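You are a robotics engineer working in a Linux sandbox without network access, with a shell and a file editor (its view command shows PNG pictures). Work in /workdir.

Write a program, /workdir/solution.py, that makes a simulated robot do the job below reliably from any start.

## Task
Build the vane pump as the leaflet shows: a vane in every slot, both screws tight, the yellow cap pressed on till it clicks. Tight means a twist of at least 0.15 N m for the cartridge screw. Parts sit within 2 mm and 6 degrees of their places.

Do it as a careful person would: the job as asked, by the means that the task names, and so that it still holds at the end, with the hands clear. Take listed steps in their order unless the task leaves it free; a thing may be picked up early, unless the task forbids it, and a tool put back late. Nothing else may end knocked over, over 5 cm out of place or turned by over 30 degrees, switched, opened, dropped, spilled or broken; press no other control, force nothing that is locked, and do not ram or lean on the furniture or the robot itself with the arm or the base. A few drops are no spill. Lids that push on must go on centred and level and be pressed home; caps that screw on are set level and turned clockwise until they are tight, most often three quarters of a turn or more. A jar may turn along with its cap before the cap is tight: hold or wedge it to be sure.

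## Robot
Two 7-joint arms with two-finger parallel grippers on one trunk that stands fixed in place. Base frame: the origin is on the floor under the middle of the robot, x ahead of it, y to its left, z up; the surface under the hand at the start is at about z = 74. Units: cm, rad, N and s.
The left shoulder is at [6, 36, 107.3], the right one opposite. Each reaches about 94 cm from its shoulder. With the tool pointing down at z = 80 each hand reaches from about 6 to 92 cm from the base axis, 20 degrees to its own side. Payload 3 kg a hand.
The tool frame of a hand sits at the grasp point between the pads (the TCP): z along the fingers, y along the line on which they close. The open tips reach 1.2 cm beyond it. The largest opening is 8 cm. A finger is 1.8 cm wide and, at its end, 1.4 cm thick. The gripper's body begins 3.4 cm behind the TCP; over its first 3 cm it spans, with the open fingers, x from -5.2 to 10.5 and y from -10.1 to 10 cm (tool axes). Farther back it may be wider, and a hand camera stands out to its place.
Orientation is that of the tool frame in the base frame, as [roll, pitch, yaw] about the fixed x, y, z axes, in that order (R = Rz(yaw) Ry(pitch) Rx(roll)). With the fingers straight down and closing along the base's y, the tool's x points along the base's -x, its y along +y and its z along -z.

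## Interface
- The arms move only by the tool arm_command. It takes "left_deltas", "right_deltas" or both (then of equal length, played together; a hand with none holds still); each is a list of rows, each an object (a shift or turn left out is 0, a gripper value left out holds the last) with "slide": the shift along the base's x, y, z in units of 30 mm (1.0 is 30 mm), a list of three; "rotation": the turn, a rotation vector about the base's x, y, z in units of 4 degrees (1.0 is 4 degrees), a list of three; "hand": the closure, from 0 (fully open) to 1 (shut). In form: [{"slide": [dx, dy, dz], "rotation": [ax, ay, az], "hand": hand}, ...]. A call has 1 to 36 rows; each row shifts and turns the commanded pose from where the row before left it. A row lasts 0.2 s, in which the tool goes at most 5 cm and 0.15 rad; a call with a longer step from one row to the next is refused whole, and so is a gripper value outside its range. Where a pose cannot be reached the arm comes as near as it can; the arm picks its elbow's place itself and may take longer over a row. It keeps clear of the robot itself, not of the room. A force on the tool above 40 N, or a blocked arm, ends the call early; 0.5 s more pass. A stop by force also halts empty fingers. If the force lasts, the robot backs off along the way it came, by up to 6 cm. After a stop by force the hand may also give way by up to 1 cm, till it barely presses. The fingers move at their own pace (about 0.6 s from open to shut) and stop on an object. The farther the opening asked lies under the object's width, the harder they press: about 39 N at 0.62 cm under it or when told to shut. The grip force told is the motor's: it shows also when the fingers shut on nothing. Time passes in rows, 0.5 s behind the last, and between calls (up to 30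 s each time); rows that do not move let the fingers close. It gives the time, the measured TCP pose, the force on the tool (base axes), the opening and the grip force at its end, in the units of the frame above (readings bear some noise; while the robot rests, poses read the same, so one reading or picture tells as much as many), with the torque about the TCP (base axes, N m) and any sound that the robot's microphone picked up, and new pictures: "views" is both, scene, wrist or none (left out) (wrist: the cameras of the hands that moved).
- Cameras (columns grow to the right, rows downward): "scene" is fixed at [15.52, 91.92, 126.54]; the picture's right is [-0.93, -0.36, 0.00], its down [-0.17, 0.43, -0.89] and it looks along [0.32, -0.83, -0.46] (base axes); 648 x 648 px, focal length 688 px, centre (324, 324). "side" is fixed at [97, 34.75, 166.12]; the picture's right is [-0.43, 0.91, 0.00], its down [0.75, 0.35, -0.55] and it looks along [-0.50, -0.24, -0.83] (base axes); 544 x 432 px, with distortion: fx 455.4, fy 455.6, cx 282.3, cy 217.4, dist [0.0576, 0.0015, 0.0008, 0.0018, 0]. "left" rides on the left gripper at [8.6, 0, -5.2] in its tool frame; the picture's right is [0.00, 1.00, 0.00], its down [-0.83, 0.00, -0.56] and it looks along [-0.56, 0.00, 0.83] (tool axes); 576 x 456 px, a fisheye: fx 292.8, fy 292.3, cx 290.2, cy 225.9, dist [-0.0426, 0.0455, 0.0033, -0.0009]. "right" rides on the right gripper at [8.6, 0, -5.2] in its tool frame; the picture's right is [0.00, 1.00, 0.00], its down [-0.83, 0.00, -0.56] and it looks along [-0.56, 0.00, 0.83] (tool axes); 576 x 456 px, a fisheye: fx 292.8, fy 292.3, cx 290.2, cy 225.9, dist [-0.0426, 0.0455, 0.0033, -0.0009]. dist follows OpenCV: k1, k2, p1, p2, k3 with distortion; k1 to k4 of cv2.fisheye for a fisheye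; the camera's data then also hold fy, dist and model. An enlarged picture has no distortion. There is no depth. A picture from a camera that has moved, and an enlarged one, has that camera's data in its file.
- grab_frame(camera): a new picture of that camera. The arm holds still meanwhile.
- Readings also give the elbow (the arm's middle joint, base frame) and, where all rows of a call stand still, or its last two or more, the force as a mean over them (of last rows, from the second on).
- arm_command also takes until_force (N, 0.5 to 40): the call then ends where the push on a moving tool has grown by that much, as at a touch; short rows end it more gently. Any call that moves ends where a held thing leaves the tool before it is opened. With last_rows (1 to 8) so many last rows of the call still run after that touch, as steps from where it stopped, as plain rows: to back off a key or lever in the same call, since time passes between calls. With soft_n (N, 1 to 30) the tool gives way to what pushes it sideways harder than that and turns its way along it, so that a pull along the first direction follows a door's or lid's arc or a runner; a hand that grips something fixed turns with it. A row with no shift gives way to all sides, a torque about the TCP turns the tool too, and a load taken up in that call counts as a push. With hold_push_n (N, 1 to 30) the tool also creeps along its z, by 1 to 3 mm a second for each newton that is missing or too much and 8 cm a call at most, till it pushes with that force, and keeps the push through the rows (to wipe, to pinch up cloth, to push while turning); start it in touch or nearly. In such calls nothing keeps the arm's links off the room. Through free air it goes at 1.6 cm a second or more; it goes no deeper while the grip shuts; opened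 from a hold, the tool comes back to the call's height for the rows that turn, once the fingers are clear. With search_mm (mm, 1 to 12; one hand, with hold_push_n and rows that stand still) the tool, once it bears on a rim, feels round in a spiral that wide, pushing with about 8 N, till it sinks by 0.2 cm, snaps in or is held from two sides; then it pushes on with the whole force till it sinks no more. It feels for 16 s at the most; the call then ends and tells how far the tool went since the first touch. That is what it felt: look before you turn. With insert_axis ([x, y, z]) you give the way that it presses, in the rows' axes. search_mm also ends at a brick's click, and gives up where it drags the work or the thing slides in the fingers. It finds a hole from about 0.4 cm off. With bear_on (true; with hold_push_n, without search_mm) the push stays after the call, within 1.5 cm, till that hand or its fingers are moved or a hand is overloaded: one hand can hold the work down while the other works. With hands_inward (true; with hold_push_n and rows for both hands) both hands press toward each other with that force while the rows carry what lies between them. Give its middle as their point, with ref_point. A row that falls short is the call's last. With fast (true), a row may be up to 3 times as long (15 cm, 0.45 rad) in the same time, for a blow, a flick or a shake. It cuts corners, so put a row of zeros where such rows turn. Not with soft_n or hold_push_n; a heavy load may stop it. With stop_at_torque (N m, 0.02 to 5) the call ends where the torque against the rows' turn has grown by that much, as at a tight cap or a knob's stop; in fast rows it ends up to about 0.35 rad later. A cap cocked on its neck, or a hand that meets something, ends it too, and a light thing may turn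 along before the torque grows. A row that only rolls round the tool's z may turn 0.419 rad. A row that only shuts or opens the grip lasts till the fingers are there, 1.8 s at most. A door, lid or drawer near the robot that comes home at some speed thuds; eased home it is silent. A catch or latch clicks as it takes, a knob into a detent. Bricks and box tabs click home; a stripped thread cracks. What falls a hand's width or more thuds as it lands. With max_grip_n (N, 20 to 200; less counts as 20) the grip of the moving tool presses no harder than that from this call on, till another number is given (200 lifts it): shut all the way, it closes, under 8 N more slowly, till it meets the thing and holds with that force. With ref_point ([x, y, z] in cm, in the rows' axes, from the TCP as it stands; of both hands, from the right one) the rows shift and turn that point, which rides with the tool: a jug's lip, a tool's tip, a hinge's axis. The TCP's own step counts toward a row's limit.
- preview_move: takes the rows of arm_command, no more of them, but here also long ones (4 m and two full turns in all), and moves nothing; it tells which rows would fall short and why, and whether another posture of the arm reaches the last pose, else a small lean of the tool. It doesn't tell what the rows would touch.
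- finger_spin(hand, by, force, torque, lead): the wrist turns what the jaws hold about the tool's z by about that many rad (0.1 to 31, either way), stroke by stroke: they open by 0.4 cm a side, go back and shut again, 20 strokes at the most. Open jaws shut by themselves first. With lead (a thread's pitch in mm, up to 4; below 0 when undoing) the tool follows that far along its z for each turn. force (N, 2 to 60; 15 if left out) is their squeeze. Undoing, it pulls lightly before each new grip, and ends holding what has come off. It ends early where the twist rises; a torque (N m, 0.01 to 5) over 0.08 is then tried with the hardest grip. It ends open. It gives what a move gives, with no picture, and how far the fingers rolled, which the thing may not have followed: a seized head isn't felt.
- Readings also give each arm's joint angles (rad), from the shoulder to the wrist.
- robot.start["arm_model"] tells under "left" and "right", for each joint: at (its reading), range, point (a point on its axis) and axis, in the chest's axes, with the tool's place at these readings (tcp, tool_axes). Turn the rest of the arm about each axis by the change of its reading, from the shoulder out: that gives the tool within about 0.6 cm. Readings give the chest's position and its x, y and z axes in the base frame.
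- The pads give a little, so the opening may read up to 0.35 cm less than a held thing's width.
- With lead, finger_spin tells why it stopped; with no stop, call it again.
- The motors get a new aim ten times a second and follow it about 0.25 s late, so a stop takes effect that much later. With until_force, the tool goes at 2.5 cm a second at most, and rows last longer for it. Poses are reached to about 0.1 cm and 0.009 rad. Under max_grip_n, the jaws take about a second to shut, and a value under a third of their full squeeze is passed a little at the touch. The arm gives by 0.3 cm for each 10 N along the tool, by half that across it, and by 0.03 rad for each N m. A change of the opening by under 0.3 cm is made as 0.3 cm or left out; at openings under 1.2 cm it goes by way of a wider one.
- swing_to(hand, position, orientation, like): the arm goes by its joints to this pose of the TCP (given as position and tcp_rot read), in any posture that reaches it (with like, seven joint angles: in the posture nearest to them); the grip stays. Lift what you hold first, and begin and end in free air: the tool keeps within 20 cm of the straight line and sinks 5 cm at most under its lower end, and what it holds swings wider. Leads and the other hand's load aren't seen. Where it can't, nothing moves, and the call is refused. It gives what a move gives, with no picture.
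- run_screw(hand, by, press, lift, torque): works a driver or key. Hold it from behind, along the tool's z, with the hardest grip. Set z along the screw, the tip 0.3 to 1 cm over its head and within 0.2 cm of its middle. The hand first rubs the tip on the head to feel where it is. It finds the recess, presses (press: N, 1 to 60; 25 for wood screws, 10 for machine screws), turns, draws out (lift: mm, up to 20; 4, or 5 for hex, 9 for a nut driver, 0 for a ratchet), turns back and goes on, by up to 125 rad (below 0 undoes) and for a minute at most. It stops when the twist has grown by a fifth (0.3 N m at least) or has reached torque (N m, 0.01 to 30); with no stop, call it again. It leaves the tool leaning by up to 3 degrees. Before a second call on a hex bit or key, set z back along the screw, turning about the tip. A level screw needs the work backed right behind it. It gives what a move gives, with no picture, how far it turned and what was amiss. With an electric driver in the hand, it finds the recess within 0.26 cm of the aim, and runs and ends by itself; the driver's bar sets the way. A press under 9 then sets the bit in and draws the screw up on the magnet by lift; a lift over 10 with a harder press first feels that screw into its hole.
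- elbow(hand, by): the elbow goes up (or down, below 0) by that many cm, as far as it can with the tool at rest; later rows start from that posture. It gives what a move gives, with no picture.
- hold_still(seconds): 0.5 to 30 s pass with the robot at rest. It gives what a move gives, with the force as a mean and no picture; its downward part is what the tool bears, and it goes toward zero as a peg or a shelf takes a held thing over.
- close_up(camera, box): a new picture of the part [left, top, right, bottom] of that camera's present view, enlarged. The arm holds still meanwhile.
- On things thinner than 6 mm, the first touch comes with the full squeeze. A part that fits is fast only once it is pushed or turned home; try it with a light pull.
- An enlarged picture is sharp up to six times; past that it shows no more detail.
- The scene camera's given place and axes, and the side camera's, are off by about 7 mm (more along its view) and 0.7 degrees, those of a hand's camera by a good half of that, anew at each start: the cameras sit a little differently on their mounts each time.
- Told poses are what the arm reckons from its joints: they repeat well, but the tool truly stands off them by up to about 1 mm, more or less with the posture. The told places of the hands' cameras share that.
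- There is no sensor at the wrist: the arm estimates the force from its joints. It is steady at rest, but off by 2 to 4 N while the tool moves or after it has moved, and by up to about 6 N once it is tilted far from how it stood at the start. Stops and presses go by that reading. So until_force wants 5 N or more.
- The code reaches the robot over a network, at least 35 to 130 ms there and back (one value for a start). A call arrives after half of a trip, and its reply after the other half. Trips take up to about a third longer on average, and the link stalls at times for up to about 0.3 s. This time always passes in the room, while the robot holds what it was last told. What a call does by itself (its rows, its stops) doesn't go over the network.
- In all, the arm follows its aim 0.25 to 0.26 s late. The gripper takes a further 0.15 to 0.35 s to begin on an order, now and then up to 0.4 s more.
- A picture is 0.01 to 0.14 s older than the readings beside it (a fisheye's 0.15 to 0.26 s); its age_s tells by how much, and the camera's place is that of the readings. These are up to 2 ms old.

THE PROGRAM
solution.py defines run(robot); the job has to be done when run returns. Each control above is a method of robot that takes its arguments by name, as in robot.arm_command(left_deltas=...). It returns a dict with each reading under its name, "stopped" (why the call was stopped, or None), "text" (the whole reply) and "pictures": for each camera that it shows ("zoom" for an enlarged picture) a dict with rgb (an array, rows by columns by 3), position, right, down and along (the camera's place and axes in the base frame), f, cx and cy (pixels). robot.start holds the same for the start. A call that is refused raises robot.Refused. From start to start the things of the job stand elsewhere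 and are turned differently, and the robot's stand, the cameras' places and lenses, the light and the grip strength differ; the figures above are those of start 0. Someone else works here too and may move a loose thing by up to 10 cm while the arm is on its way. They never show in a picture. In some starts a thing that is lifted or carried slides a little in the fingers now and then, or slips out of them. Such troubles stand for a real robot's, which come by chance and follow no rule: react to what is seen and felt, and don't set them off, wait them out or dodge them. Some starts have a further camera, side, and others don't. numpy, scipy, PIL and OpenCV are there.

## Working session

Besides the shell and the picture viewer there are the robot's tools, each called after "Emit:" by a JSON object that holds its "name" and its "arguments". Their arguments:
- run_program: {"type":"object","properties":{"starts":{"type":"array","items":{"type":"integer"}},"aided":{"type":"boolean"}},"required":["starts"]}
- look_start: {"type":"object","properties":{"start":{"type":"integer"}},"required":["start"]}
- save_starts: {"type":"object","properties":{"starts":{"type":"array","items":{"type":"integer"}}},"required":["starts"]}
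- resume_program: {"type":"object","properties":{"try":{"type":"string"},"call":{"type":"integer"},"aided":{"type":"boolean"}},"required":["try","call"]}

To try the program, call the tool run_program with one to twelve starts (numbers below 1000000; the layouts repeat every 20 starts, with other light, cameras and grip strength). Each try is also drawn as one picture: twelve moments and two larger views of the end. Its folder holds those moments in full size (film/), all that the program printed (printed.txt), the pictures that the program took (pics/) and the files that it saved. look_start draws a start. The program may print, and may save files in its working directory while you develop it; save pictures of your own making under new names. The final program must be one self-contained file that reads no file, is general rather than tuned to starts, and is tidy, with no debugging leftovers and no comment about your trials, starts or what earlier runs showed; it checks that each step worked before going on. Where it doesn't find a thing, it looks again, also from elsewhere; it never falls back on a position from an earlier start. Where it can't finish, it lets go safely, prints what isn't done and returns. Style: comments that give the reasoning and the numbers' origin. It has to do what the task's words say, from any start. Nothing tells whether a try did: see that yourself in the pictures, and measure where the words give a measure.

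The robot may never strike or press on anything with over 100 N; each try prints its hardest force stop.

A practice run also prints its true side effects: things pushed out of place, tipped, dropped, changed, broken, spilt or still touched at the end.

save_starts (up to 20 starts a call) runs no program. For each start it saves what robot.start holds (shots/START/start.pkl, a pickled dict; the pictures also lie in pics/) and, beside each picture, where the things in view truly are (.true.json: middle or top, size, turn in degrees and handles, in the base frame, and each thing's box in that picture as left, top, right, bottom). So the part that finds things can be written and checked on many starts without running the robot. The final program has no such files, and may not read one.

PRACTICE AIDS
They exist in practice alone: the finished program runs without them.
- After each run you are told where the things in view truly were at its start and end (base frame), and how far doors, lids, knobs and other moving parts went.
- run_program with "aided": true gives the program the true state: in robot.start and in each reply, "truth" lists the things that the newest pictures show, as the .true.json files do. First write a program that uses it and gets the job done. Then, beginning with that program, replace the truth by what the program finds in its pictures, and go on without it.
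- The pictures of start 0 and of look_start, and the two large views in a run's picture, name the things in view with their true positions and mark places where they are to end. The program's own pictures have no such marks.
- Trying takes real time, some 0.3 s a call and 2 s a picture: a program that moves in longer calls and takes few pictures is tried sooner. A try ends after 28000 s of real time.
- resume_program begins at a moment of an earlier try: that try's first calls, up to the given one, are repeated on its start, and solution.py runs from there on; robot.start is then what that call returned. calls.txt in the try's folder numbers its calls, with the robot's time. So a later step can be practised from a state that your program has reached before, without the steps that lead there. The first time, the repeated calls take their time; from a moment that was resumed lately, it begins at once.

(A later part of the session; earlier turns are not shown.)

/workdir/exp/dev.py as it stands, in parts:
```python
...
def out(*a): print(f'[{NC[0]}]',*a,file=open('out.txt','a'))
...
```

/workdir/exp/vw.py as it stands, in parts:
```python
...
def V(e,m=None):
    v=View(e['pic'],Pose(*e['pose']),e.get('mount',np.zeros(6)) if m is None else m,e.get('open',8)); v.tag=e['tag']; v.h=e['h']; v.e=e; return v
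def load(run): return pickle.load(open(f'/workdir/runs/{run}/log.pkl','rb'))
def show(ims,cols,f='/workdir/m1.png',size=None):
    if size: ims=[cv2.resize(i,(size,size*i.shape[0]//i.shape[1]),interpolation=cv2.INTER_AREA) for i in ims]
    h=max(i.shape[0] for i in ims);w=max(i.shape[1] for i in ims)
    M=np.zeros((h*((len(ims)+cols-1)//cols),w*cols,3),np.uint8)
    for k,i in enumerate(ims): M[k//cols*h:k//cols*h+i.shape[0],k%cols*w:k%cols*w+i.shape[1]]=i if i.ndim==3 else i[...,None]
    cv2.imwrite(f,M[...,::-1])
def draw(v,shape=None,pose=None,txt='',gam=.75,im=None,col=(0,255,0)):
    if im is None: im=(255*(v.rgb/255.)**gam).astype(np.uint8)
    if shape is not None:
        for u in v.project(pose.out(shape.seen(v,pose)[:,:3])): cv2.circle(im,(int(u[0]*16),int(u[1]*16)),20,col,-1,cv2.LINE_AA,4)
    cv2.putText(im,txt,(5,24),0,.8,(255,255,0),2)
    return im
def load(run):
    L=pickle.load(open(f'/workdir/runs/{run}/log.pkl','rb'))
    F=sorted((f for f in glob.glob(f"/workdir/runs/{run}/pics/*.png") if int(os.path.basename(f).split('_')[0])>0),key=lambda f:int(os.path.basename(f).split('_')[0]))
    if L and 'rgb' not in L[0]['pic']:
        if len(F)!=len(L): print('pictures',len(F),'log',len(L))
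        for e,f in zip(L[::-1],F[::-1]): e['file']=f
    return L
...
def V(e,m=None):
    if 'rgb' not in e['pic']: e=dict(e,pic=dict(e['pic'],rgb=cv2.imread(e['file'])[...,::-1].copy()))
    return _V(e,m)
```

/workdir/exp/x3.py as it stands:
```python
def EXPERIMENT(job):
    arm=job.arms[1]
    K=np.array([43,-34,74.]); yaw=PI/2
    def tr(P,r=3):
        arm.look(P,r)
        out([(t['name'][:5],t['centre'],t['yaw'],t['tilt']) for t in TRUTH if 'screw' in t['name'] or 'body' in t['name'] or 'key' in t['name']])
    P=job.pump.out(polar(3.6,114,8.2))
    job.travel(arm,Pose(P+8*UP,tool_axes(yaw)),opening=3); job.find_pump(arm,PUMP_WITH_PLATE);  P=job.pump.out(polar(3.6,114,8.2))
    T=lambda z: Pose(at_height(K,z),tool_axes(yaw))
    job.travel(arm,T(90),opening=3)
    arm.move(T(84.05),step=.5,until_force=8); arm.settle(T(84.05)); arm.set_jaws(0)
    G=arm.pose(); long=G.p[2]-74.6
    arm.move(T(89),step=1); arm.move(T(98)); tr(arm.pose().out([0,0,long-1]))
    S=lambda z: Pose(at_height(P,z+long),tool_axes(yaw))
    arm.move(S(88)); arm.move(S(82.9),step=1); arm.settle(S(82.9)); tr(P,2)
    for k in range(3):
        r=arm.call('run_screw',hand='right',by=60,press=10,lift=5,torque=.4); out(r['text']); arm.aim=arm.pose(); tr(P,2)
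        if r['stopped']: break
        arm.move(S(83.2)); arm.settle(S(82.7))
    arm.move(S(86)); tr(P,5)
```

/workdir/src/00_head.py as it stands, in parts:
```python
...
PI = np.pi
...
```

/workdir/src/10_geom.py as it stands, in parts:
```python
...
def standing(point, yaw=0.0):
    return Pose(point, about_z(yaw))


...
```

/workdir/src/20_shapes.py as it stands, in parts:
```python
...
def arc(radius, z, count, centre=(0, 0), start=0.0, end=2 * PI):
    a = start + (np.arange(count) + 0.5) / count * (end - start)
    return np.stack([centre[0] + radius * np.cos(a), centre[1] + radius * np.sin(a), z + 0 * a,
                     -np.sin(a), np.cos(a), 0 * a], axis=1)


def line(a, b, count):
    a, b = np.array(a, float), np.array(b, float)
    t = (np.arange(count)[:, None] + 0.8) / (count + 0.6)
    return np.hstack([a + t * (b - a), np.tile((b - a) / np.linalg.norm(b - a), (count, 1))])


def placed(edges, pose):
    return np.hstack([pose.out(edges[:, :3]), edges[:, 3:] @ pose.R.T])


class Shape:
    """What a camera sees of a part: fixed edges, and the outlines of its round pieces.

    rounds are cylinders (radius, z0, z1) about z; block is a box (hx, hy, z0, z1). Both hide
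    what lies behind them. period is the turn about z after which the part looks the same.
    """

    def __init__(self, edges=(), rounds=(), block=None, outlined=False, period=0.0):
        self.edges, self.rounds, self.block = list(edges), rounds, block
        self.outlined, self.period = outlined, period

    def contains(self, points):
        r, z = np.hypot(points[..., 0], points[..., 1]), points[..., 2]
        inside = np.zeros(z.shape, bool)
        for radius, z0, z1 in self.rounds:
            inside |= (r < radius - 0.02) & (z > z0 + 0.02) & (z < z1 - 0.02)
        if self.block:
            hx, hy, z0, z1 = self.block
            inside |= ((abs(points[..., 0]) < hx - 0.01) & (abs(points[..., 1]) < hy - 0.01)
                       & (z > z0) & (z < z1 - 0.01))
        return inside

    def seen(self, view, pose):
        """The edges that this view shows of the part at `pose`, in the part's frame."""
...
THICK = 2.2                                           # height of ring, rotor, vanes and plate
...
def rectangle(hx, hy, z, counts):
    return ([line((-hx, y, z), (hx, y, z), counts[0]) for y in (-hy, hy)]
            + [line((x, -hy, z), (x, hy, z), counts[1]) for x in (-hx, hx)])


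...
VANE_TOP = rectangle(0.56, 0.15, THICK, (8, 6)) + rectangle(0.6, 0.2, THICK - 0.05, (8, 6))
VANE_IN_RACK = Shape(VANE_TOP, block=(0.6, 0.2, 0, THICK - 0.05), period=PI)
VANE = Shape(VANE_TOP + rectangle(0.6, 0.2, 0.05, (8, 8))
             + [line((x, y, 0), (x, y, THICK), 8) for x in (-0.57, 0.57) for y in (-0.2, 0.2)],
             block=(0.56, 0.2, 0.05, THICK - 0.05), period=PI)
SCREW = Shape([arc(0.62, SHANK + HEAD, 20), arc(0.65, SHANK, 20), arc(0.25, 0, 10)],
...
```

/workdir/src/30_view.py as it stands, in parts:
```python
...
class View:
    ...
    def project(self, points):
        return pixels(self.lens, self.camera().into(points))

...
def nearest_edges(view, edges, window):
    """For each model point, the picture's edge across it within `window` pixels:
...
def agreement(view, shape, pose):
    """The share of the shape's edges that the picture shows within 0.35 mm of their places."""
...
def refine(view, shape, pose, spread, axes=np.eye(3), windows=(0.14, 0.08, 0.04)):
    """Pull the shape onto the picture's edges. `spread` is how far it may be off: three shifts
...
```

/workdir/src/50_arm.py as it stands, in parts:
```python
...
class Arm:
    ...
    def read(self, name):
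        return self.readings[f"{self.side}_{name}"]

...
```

View /workdir/m1.png

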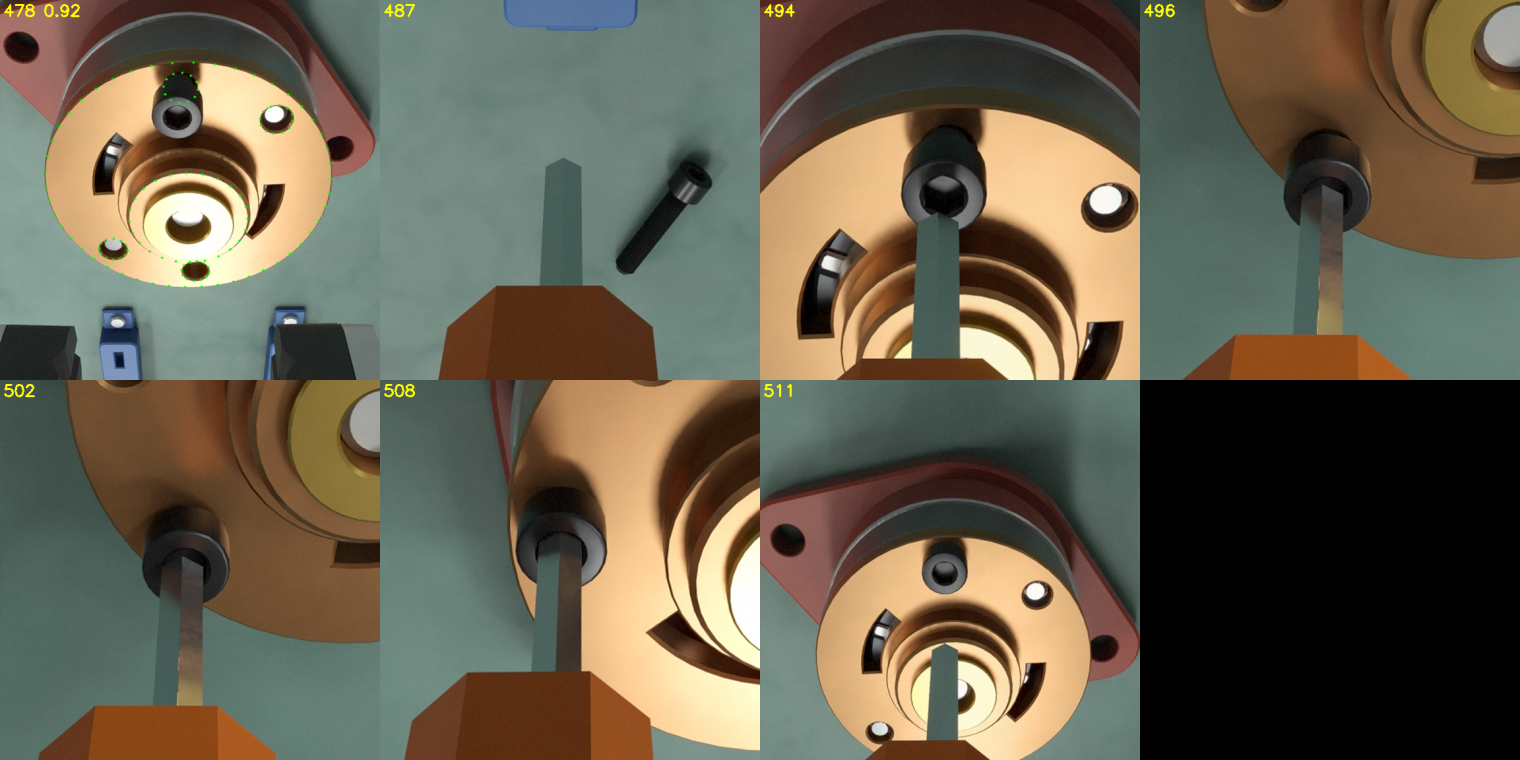

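```bash
cd /workdir
cat > exp/t5.py <<'E'
exec(open('/workdir/exp/vw.py').read())
import json
for s in range(20):
    st=pickle.load(open(f'/workdir/shots/{s}/start.pkl','rb')); res=[]
    for cam in('scene','side'):
        if cam not in st['pictures']: continue
        p=st['pictures'][cam]; h=cv2.cvtColor(p['rgb'],cv2.COLOR_RGB2HSV)
        m=((h[...,0]>6)&(h[...,0]<16)&(h[...,1]>165)&(h[...,2]>90)).astype(np.uint8)
        n,lab,S,C=cv2.connectedComponentsWithStats(m)
        for k in range(1,n):
            if S[k,4]>60:
                d=np.array(p['along'])+(C[k,0]-p['cx'])/p['f']*np.array(p['right'])+(C[k,1]-p['cy'])/p['f']*np.array(p['down']); o=np.array(p['position'])
                q=o+d*(83.8-o[2])/d[2]
                if 20<q[0]<85 and abs(q[1])<70: res.append((cam[:2],np.round(q[:2]).astype(int).tolist(),int(S[k,4])))
    d={}
    for f in glob.glob(f'/workdir/shots/{s}/pics/*.true.json'):
        for t in json.load(open(f))['things']: d[(t['name'],tuple(t['centre']))]=t
    g=lambda n:[k[1][:2] for k in d if n in k[0]]
    print(s,'body',g('body'),'pins',g('pin')[:1],'key',res)
E
python3 exp/t5.py
```

```text
0 body [(47.1, 15.4)] pins [(37.0, -8.4)] key [('sc', [48, -23], 151), ('si', [49, -24], 243)]
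1 body [(60.5, 20.1)] pins [(42.0, -3.4)] key [('sc', [53, -18], 219), ('si', [53, -18], 244)]
2 body [(56.2, 1.7)] pins [(37.0, -18.4)] key [('sc', [48, -34], 279), ('si', [41, -13], 72)]
3 body [(38.1, 1.6)] pins [(32.0, -18.4)] key [('si', [43, -37], 90)]
4 body [(44.3, 6.8)] pins [(32.0, -8.4)] key [('sc', [40, -23], 287), ('si', [51, -14], 331), ('si', [44, -24], 315)]
5 body [(60.2, 1.1)] pins [(57.0, -18.4)] key [('sc', [67, -32], 125)]
6 body [(41.4, 9.1)] pins [(32.0, -13.4)] key [('sc', [39, -33], 361), ('si', [43, -29], 456)]
7 body [(45.0, 10.0)] pins [(32.0, -8.4)] key [('sc', [44, -24], 668), ('si', [43, -24], 438)]
8 body [(62.7, 24.9)] pins [(42.0, -23.4)] key [('sc', [53, -35], 102), ('si', [53, -40], 272)]
9 body [(64.6, -7.7)] pins [(47.0, -28.4)] key [('sc', [60, -38], 107), ('si', [58, -44], 176)]
10 body [(49.5, -2.5)] pins [(32.0, -13.4)] key [('sc', [43, -29], 205), ('si', [43, -31], 507)]
11 body [(58.8, -2.6)] pins [(42.0, -23.4)] key [('sc', [53, -38], 133), ('si', [54, -41], 192)]
12 body [(59.6, 4.4)] pins [(57.0, -18.4)] key [('sc', [70, -35], 636), ('si', [68, -33], 330)]
13 body [(49.8, 5.1)] pins [(32.0, -13.4)] key [('sc', [44, -26], 373), ('si', [44, -29], 316)]
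14 body [(64.1, 20.2)] pins [(42.0, -8.4)] key [('sc', [68, -5], 1404), ('si', [53, -25], 494)]
15 body [(33.0, -13.3)] pins [(32.0, -33.4)] key [('sc', [43, -48], 445), ('si', [44, -48], 277)]
16 body [(56.2, 0.7)] pins [(52.0, -23.4)] key [('sc', [59, -33], 438), ('sc', [59, 3], 140)]
17 body [(50.2, 8.5)] pins [(32.0, -18.4)] key [('sc', [45, -35], 438), ('si', [43, -35], 285)]
18 body [(60.2, -2.9)] pins [(47.0, -28.4)] key [('sc', [58, -48], 119), ('si', [60, -47], 84)]
19 body [(67.2, 4.7)] pins [(47.0, -18.4)] key [('sc', [57, -31], 161), ('si', [58, -34], 151)]
```

```bash
cd /workdir && cat > exp/t6.py <<'E'
exec(open('/workdir/exp/vw.py').read())
L=load('021_start3')
def octo(x,a,z0=9.2):
    k=a*np.tan(PI/8)
    return [(x,y,z0+z) for y,z in((-a,-k),(-a,k),(-k,a),(k,a),(a,k),(a,-k))]
A,B,C,D=octo(-3.8,.55),octo(-3.35,.8),octo(3.35,.8),octo(3.8,.55)
E_=[line(b,c,14) for b,c in zip(B,C)]+[line(o[i],o[i+1],4) for o in(A,B,C,D) for i in range(5)]
HOLD=rectangle(1.5,1.5,2.8,(8,8))+[arc(.37,2.8,12)]
KEY=Shape(E_+HOLD,period=PI)
P=standing([42.97,-33.97,74.6],PI/2)
ims=[]
for e in L:
    if e['n'] in(478,487,493,484):
        v=V(e); p=refine(v,KEY,P,[.5,.5,.1,0,0,.1]); print(p.p,np.degrees(p.yaw),agreement(v,KEY,p)); ims.append(draw(v,KEY,p))
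show(ims,2,size=700)
E
python3 exp/t6.py
```

```text
pictures 10 log 9
[ 42.993 -33.989  74.548] 89.77689837672305 0.4355034828186035
[ 43.032 -34.014  74.674] 90.1816892360869 0.32210513949394226
[ 42.929 -33.961  74.566] 89.93624050108328 0.26442307233810425
[ 43.024 -33.816  74.775] 89.88431949235701 0.31452804803848267
```

View /workdir/m1.png

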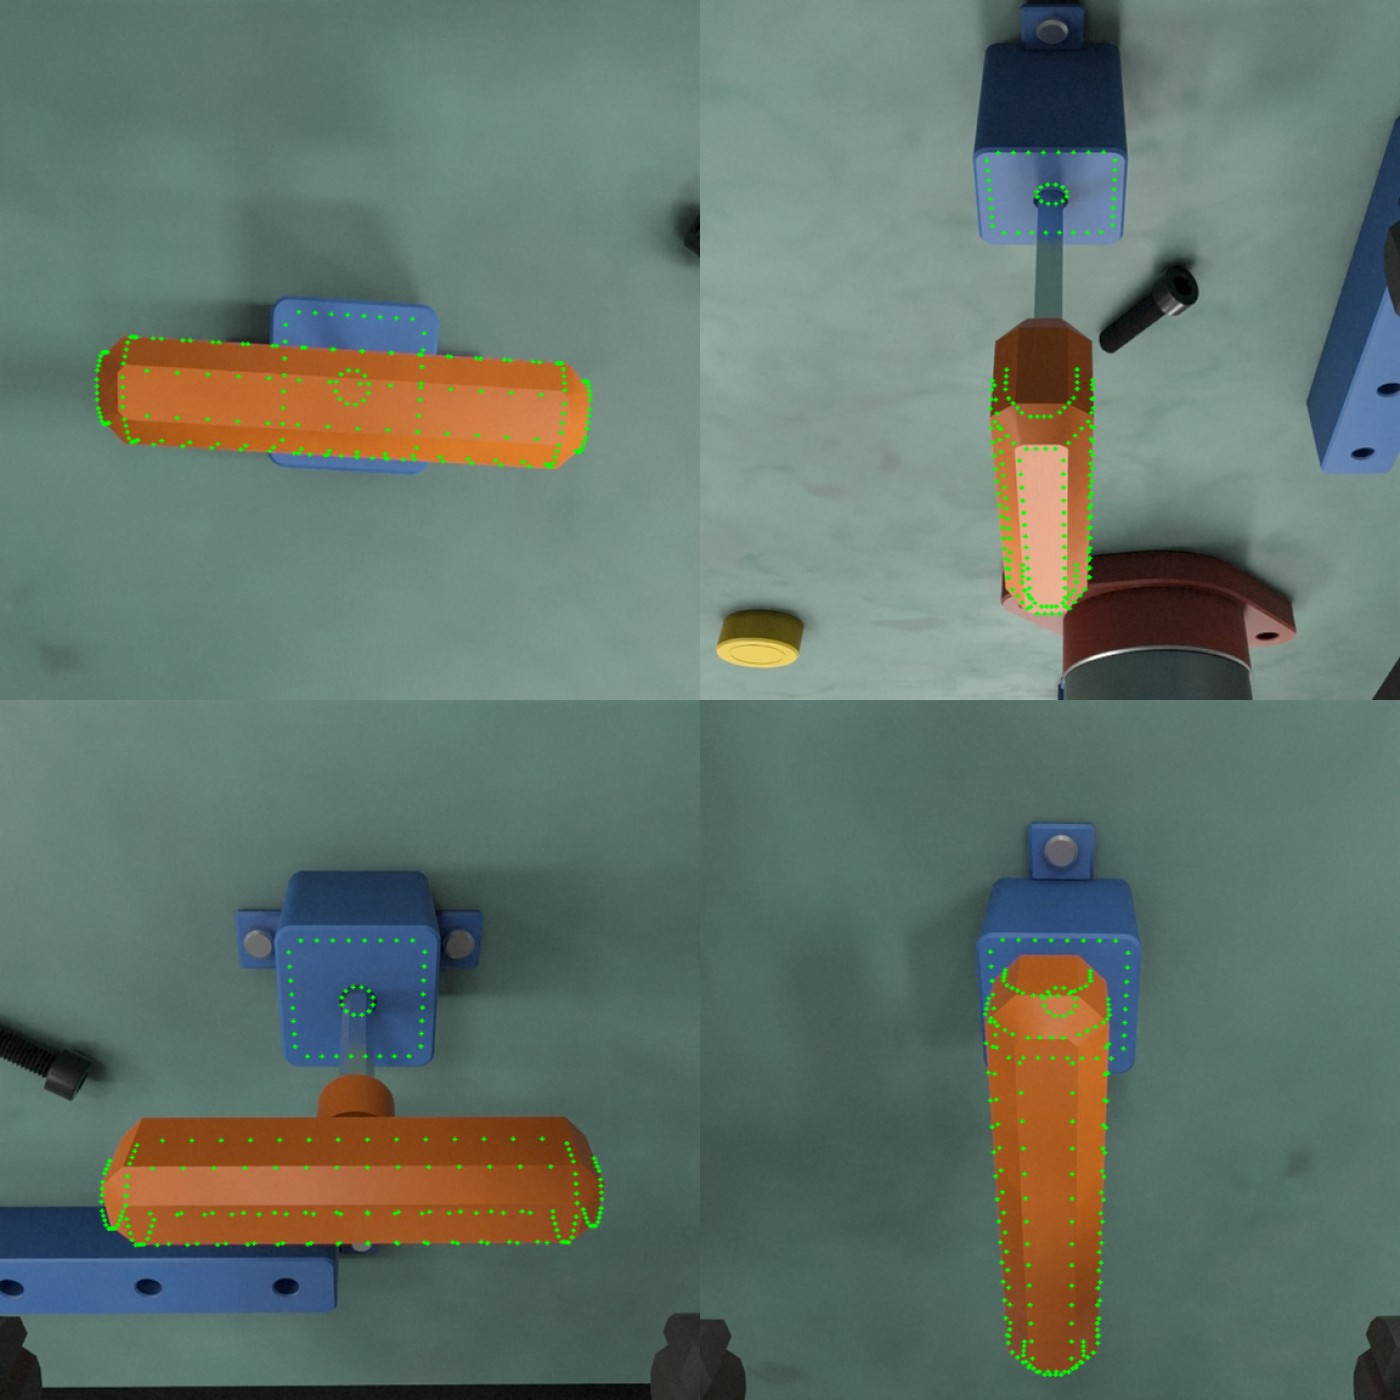

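```bash
cd /workdir && python3 - <<'E'
import re
s=open('src/20_shapes.py').read()
s=s.replace('''    rounds are cylinders (radius, z0, z1) about z; block is a box (hx, hy, z0, z1). Both hide
''','''    rounds are cylinders (radius, z0, z1) about z; boxes are (hx, hy, z0, z1). Both hide
''')
s=s.replace("rounds=(), block=None, outlined","rounds=(), boxes=(), outlined").replace("self.edges, self.rounds, self.block = list(edges), rounds, block","self.edges, self.rounds, self.boxes = list(edges), rounds, boxes")
s=s.replace('''        if self.block:
            hx, hy, z0, z1 = self.block
''','''        for hx, hy, z0, z1 in self.boxes:
''')
s=s.replace("block=(0.6, 0.2, 0, THICK - 0.05)","boxes=[(0.6, 0.2, 0, THICK - 0.05)]").replace("block=(0.56, 0.2, 0.05, THICK - 0.05)","boxes=[(0.56, 0.2, 0.05, THICK - 0.05)]")
open('src/20_shapes.py','w').write(s)
E
cat > exp/t6.py <<'E'
exec(open('/workdir/exp/vw.py').read())
L=load('021_start3')
def octo(x,a,k,z0=9.2):
    return [(x,y,z0+z) for y,z in((-a,-k),(-a,k),(-k,a),(k,a),(a,k),(a,-k),(k,-a),(-k,-a))]
def mk(q):
    x1,a,k,x2,a2,k2,h,zt,r=q
    A,B,C,D=octo(-x2,a2,k2),octo(-x1,a,k),octo(x1,a,k),octo(x2,a2,k2)
    E_=[line(b,c,14) for b,c in zip(B,C)]+[line(o[i],o[(i+1)%8],3) for o in(A,B,C,D) for i in range(8)]+[line(a,b,2) for a,b in list(zip(A,B))+list(zip(C,D))]
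    HOLD=[line((-1.4,y,zt),(1.4,y,zt),8) for y in(-h,h)]+[line((y,-1.4,zt),(y,1.4,zt),8) for y in(-h,h)]+[arc(r,zt,12)]
    return np.vstack(E_+HOLD)
BX=[(3.4,.4,8.42,9.98),(3.4,.79,8.8,9.6),(3.4,.6,8.6,9.8),(3.79,.4,8.8,9.6)]
q=np.array([3.4,.8,.4,3.8,.5,.25,1.8,2.8,.4]); P=standing([42.98,-33.98,74.6],PI/2)
vs=[V(e) for e in L if e['n'] in(478,481,487,490,493,496,484,499)]; ps=[P]*len(vs)
for w in(10,7,5,4,3):
    S=Shape([mk(q)],[(.3,0,8.4)],BX); ps=[refine(v,S,p,[.1,.1,.03,0,0,.02]) for v,p in zip(vs,ps)]
    M=[np.array([np.any(np.all(S.seen(v,p)==e,1)) for e in mk(q)]) if 0 else (mk(q)[:,None]==S.seen(v,p)[None]).all(2).any(1) for v,p in zip(vs,ps)]
    F=[nearest_edges(v,placed(mk(q)[m],p),w) for v,p,m in zip(vs,ps,M)]
    f=lambda q:np.concatenate([((v.project(p.out(mk(q)[m][:,:3]))-a)*n).sum(1)*ww for v,p,m,(a,n,ww) in zip(vs,ps,M,F)])
    q=least_squares(f,q,loss='cauchy').x; print(q)
S=Shape([mk(q)],[(.3,0,8.4)],BX)
for v,p in zip(vs,ps): print(p.p,round(agreement(v,S,p),2))
show([draw(v,S,p) for v,p in zip(vs,ps)][:6],3,size=500)
E
python3 exp/t6.py
```

```text
pictures 10 log 9
[3.413 0.802 0.403 3.817 0.408 0.362 1.808 2.894 0.403]
[3.417 0.804 0.404 3.817 0.403 0.39  1.812 2.91  0.398]
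[3.417 0.805 0.404 3.817 0.402 0.4   1.812 2.916 0.399]
[3.417 0.806 0.405 3.816 0.404 0.403 1.812 2.918 0.4  ]
[3.416 0.806 0.405 3.815 0.404 0.405 1.812 2.918 0.398]
[ 42.995 -33.993  74.529] 0.75
[ 42.998 -33.956  74.587] 0.72
[ 43.055 -33.927  74.602] 0.74
[ 43.015 -33.977  74.571] 0.7
[ 43.011 -33.935  74.612] 0.63
[ 43.015 -33.998  74.594] 0.73
[ 42.998 -34.021  74.594] 0.71
[ 43.038 -33.982  74.56 ] 0.71
```

View /workdir/m1.png

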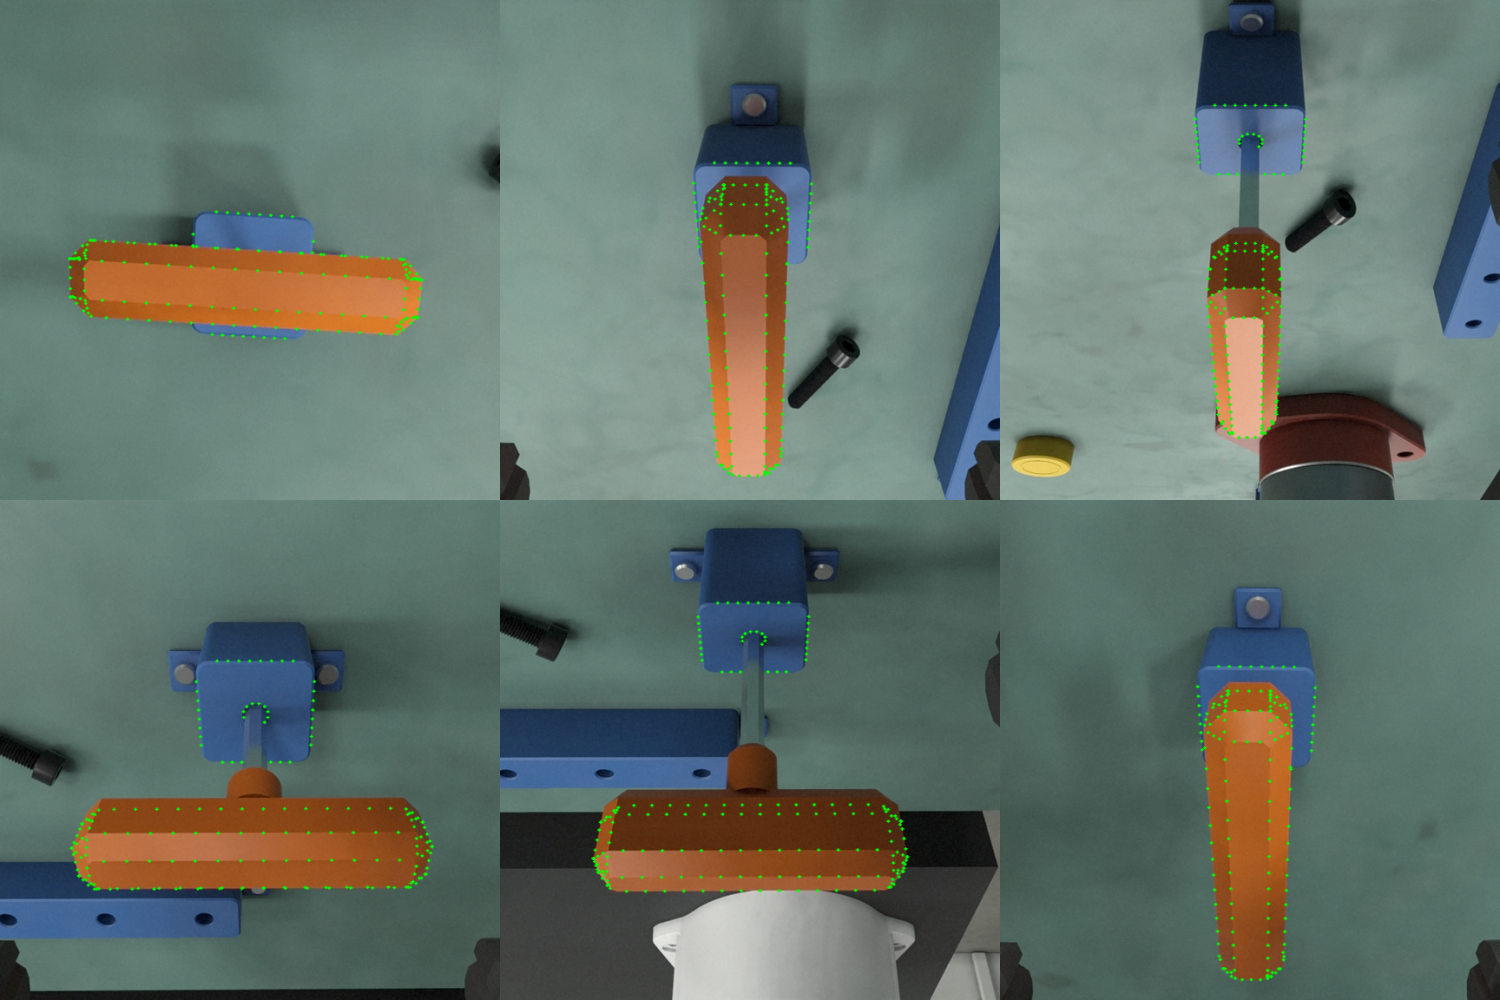

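```bash
cd /workdir && cat > exp/t6.py <<'E'
exec(open('/workdir/exp/vw.py').read())
L=load('021_start3')
def mk(q):
    zb,h,zt,r=q
    E_=rectangle(3.4,.4,10,(14,3))+rectangle(3.4,.4,zb,(14,3))
    for z in(9.6,zb+.4): E_+=[line((-3.4,y,z),(3.4,y,z),14) for y in(-.8,.8)]+[line((x,-.4,z),(x,.4,z),3) for x in(-3.8,3.8)]
    for sx in(-1,1):
        for sy in(-1,1):
            E_+=[line((sx*x,sy*y,zb+.4),(sx*x,sy*y,9.6),3) for x,y in((3.4,.8),(3.8,.4))]
            E_+=[line((sx*3.4,sy*.8,z),(sx*3.8,sy*.4,z),2) for z in(9.6,zb+.4)]
    HOLD=[line((-1.4,y,zt),(1.4,y,zt),8) for y in(-h,h)]+[line((y,-1.4,zt),(y,1.4,zt),8) for y in(-h,h)]+[arc(r,zt,12)]
    return np.vstack(E_+HOLD)
bx=lambda zb:[(3.4,.4,zb+.02,9.98),(3.4,.79,zb+.4,9.6),(3.6,.6,zb+.3,9.7),(3.79,.4,zb+.4,9.6)]
q=np.array([7.8,1.8,2.9,.4]); P=standing([43.0,-33.98,74.6],PI/2)
vs=[V(e) for e in L if e['n'] in(478,481,487,490,493,496,484,499)]; ps=[P]*len(vs)
for w in(14,10,7,5,4,3):
    S=Shape([mk(q)],[(.3,0,8.4)],bx(q[0])); ps=[refine(v,S,p,[.1,.1,.03,0,0,.02]) for v,p in zip(vs,ps)]
    M=[(mk(q)[:,None]==S.seen(v,p)[None]).all(2).any(1) for v,p in zip(vs,ps)]
    F=[nearest_edges(v,placed(mk(q)[m],p),w) for v,p,m in zip(vs,ps,M)]
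    f=lambda q:np.concatenate([((v.project(p.out(mk(q)[m][:,:3]))-a)*n).sum(1)*ww for v,p,m,(a,n,ww) in zip(vs,ps,M,F)])
    q=least_squares(f,q,loss='cauchy').x; print(q)
S=Shape([mk(q)],[(.3,0,8.4)],bx(q[0]))
for v,p in zip(vs,ps): print(p.p,round(agreement(v,S,p),2))
show([draw(v,S,p) for v,p in zip(vs,ps)][2:5],3,size=420)
E
python3 exp/t6.py
```

```text
pictures 10 log 9
[7.99  1.805 2.927 0.394]
[7.995 1.805 2.934 0.395]
[7.998 1.804 2.94  0.395]
[8.    1.804 2.943 0.396]
[8.001 1.803 2.946 0.397]
[8.002 1.803 2.948 0.398]
[ 42.989 -33.99   74.633] 0.95
[ 42.996 -34.     74.644] 0.97
[ 43.053 -34.02   74.644] 0.92
[ 43.055 -33.978  74.617] 0.91
[ 43.085 -33.935  74.644] 0.93
[ 43.016 -33.959  74.641] 0.93
[ 43.001 -33.916  74.642] 0.92
[ 42.998 -33.981  74.605] 0.92
```

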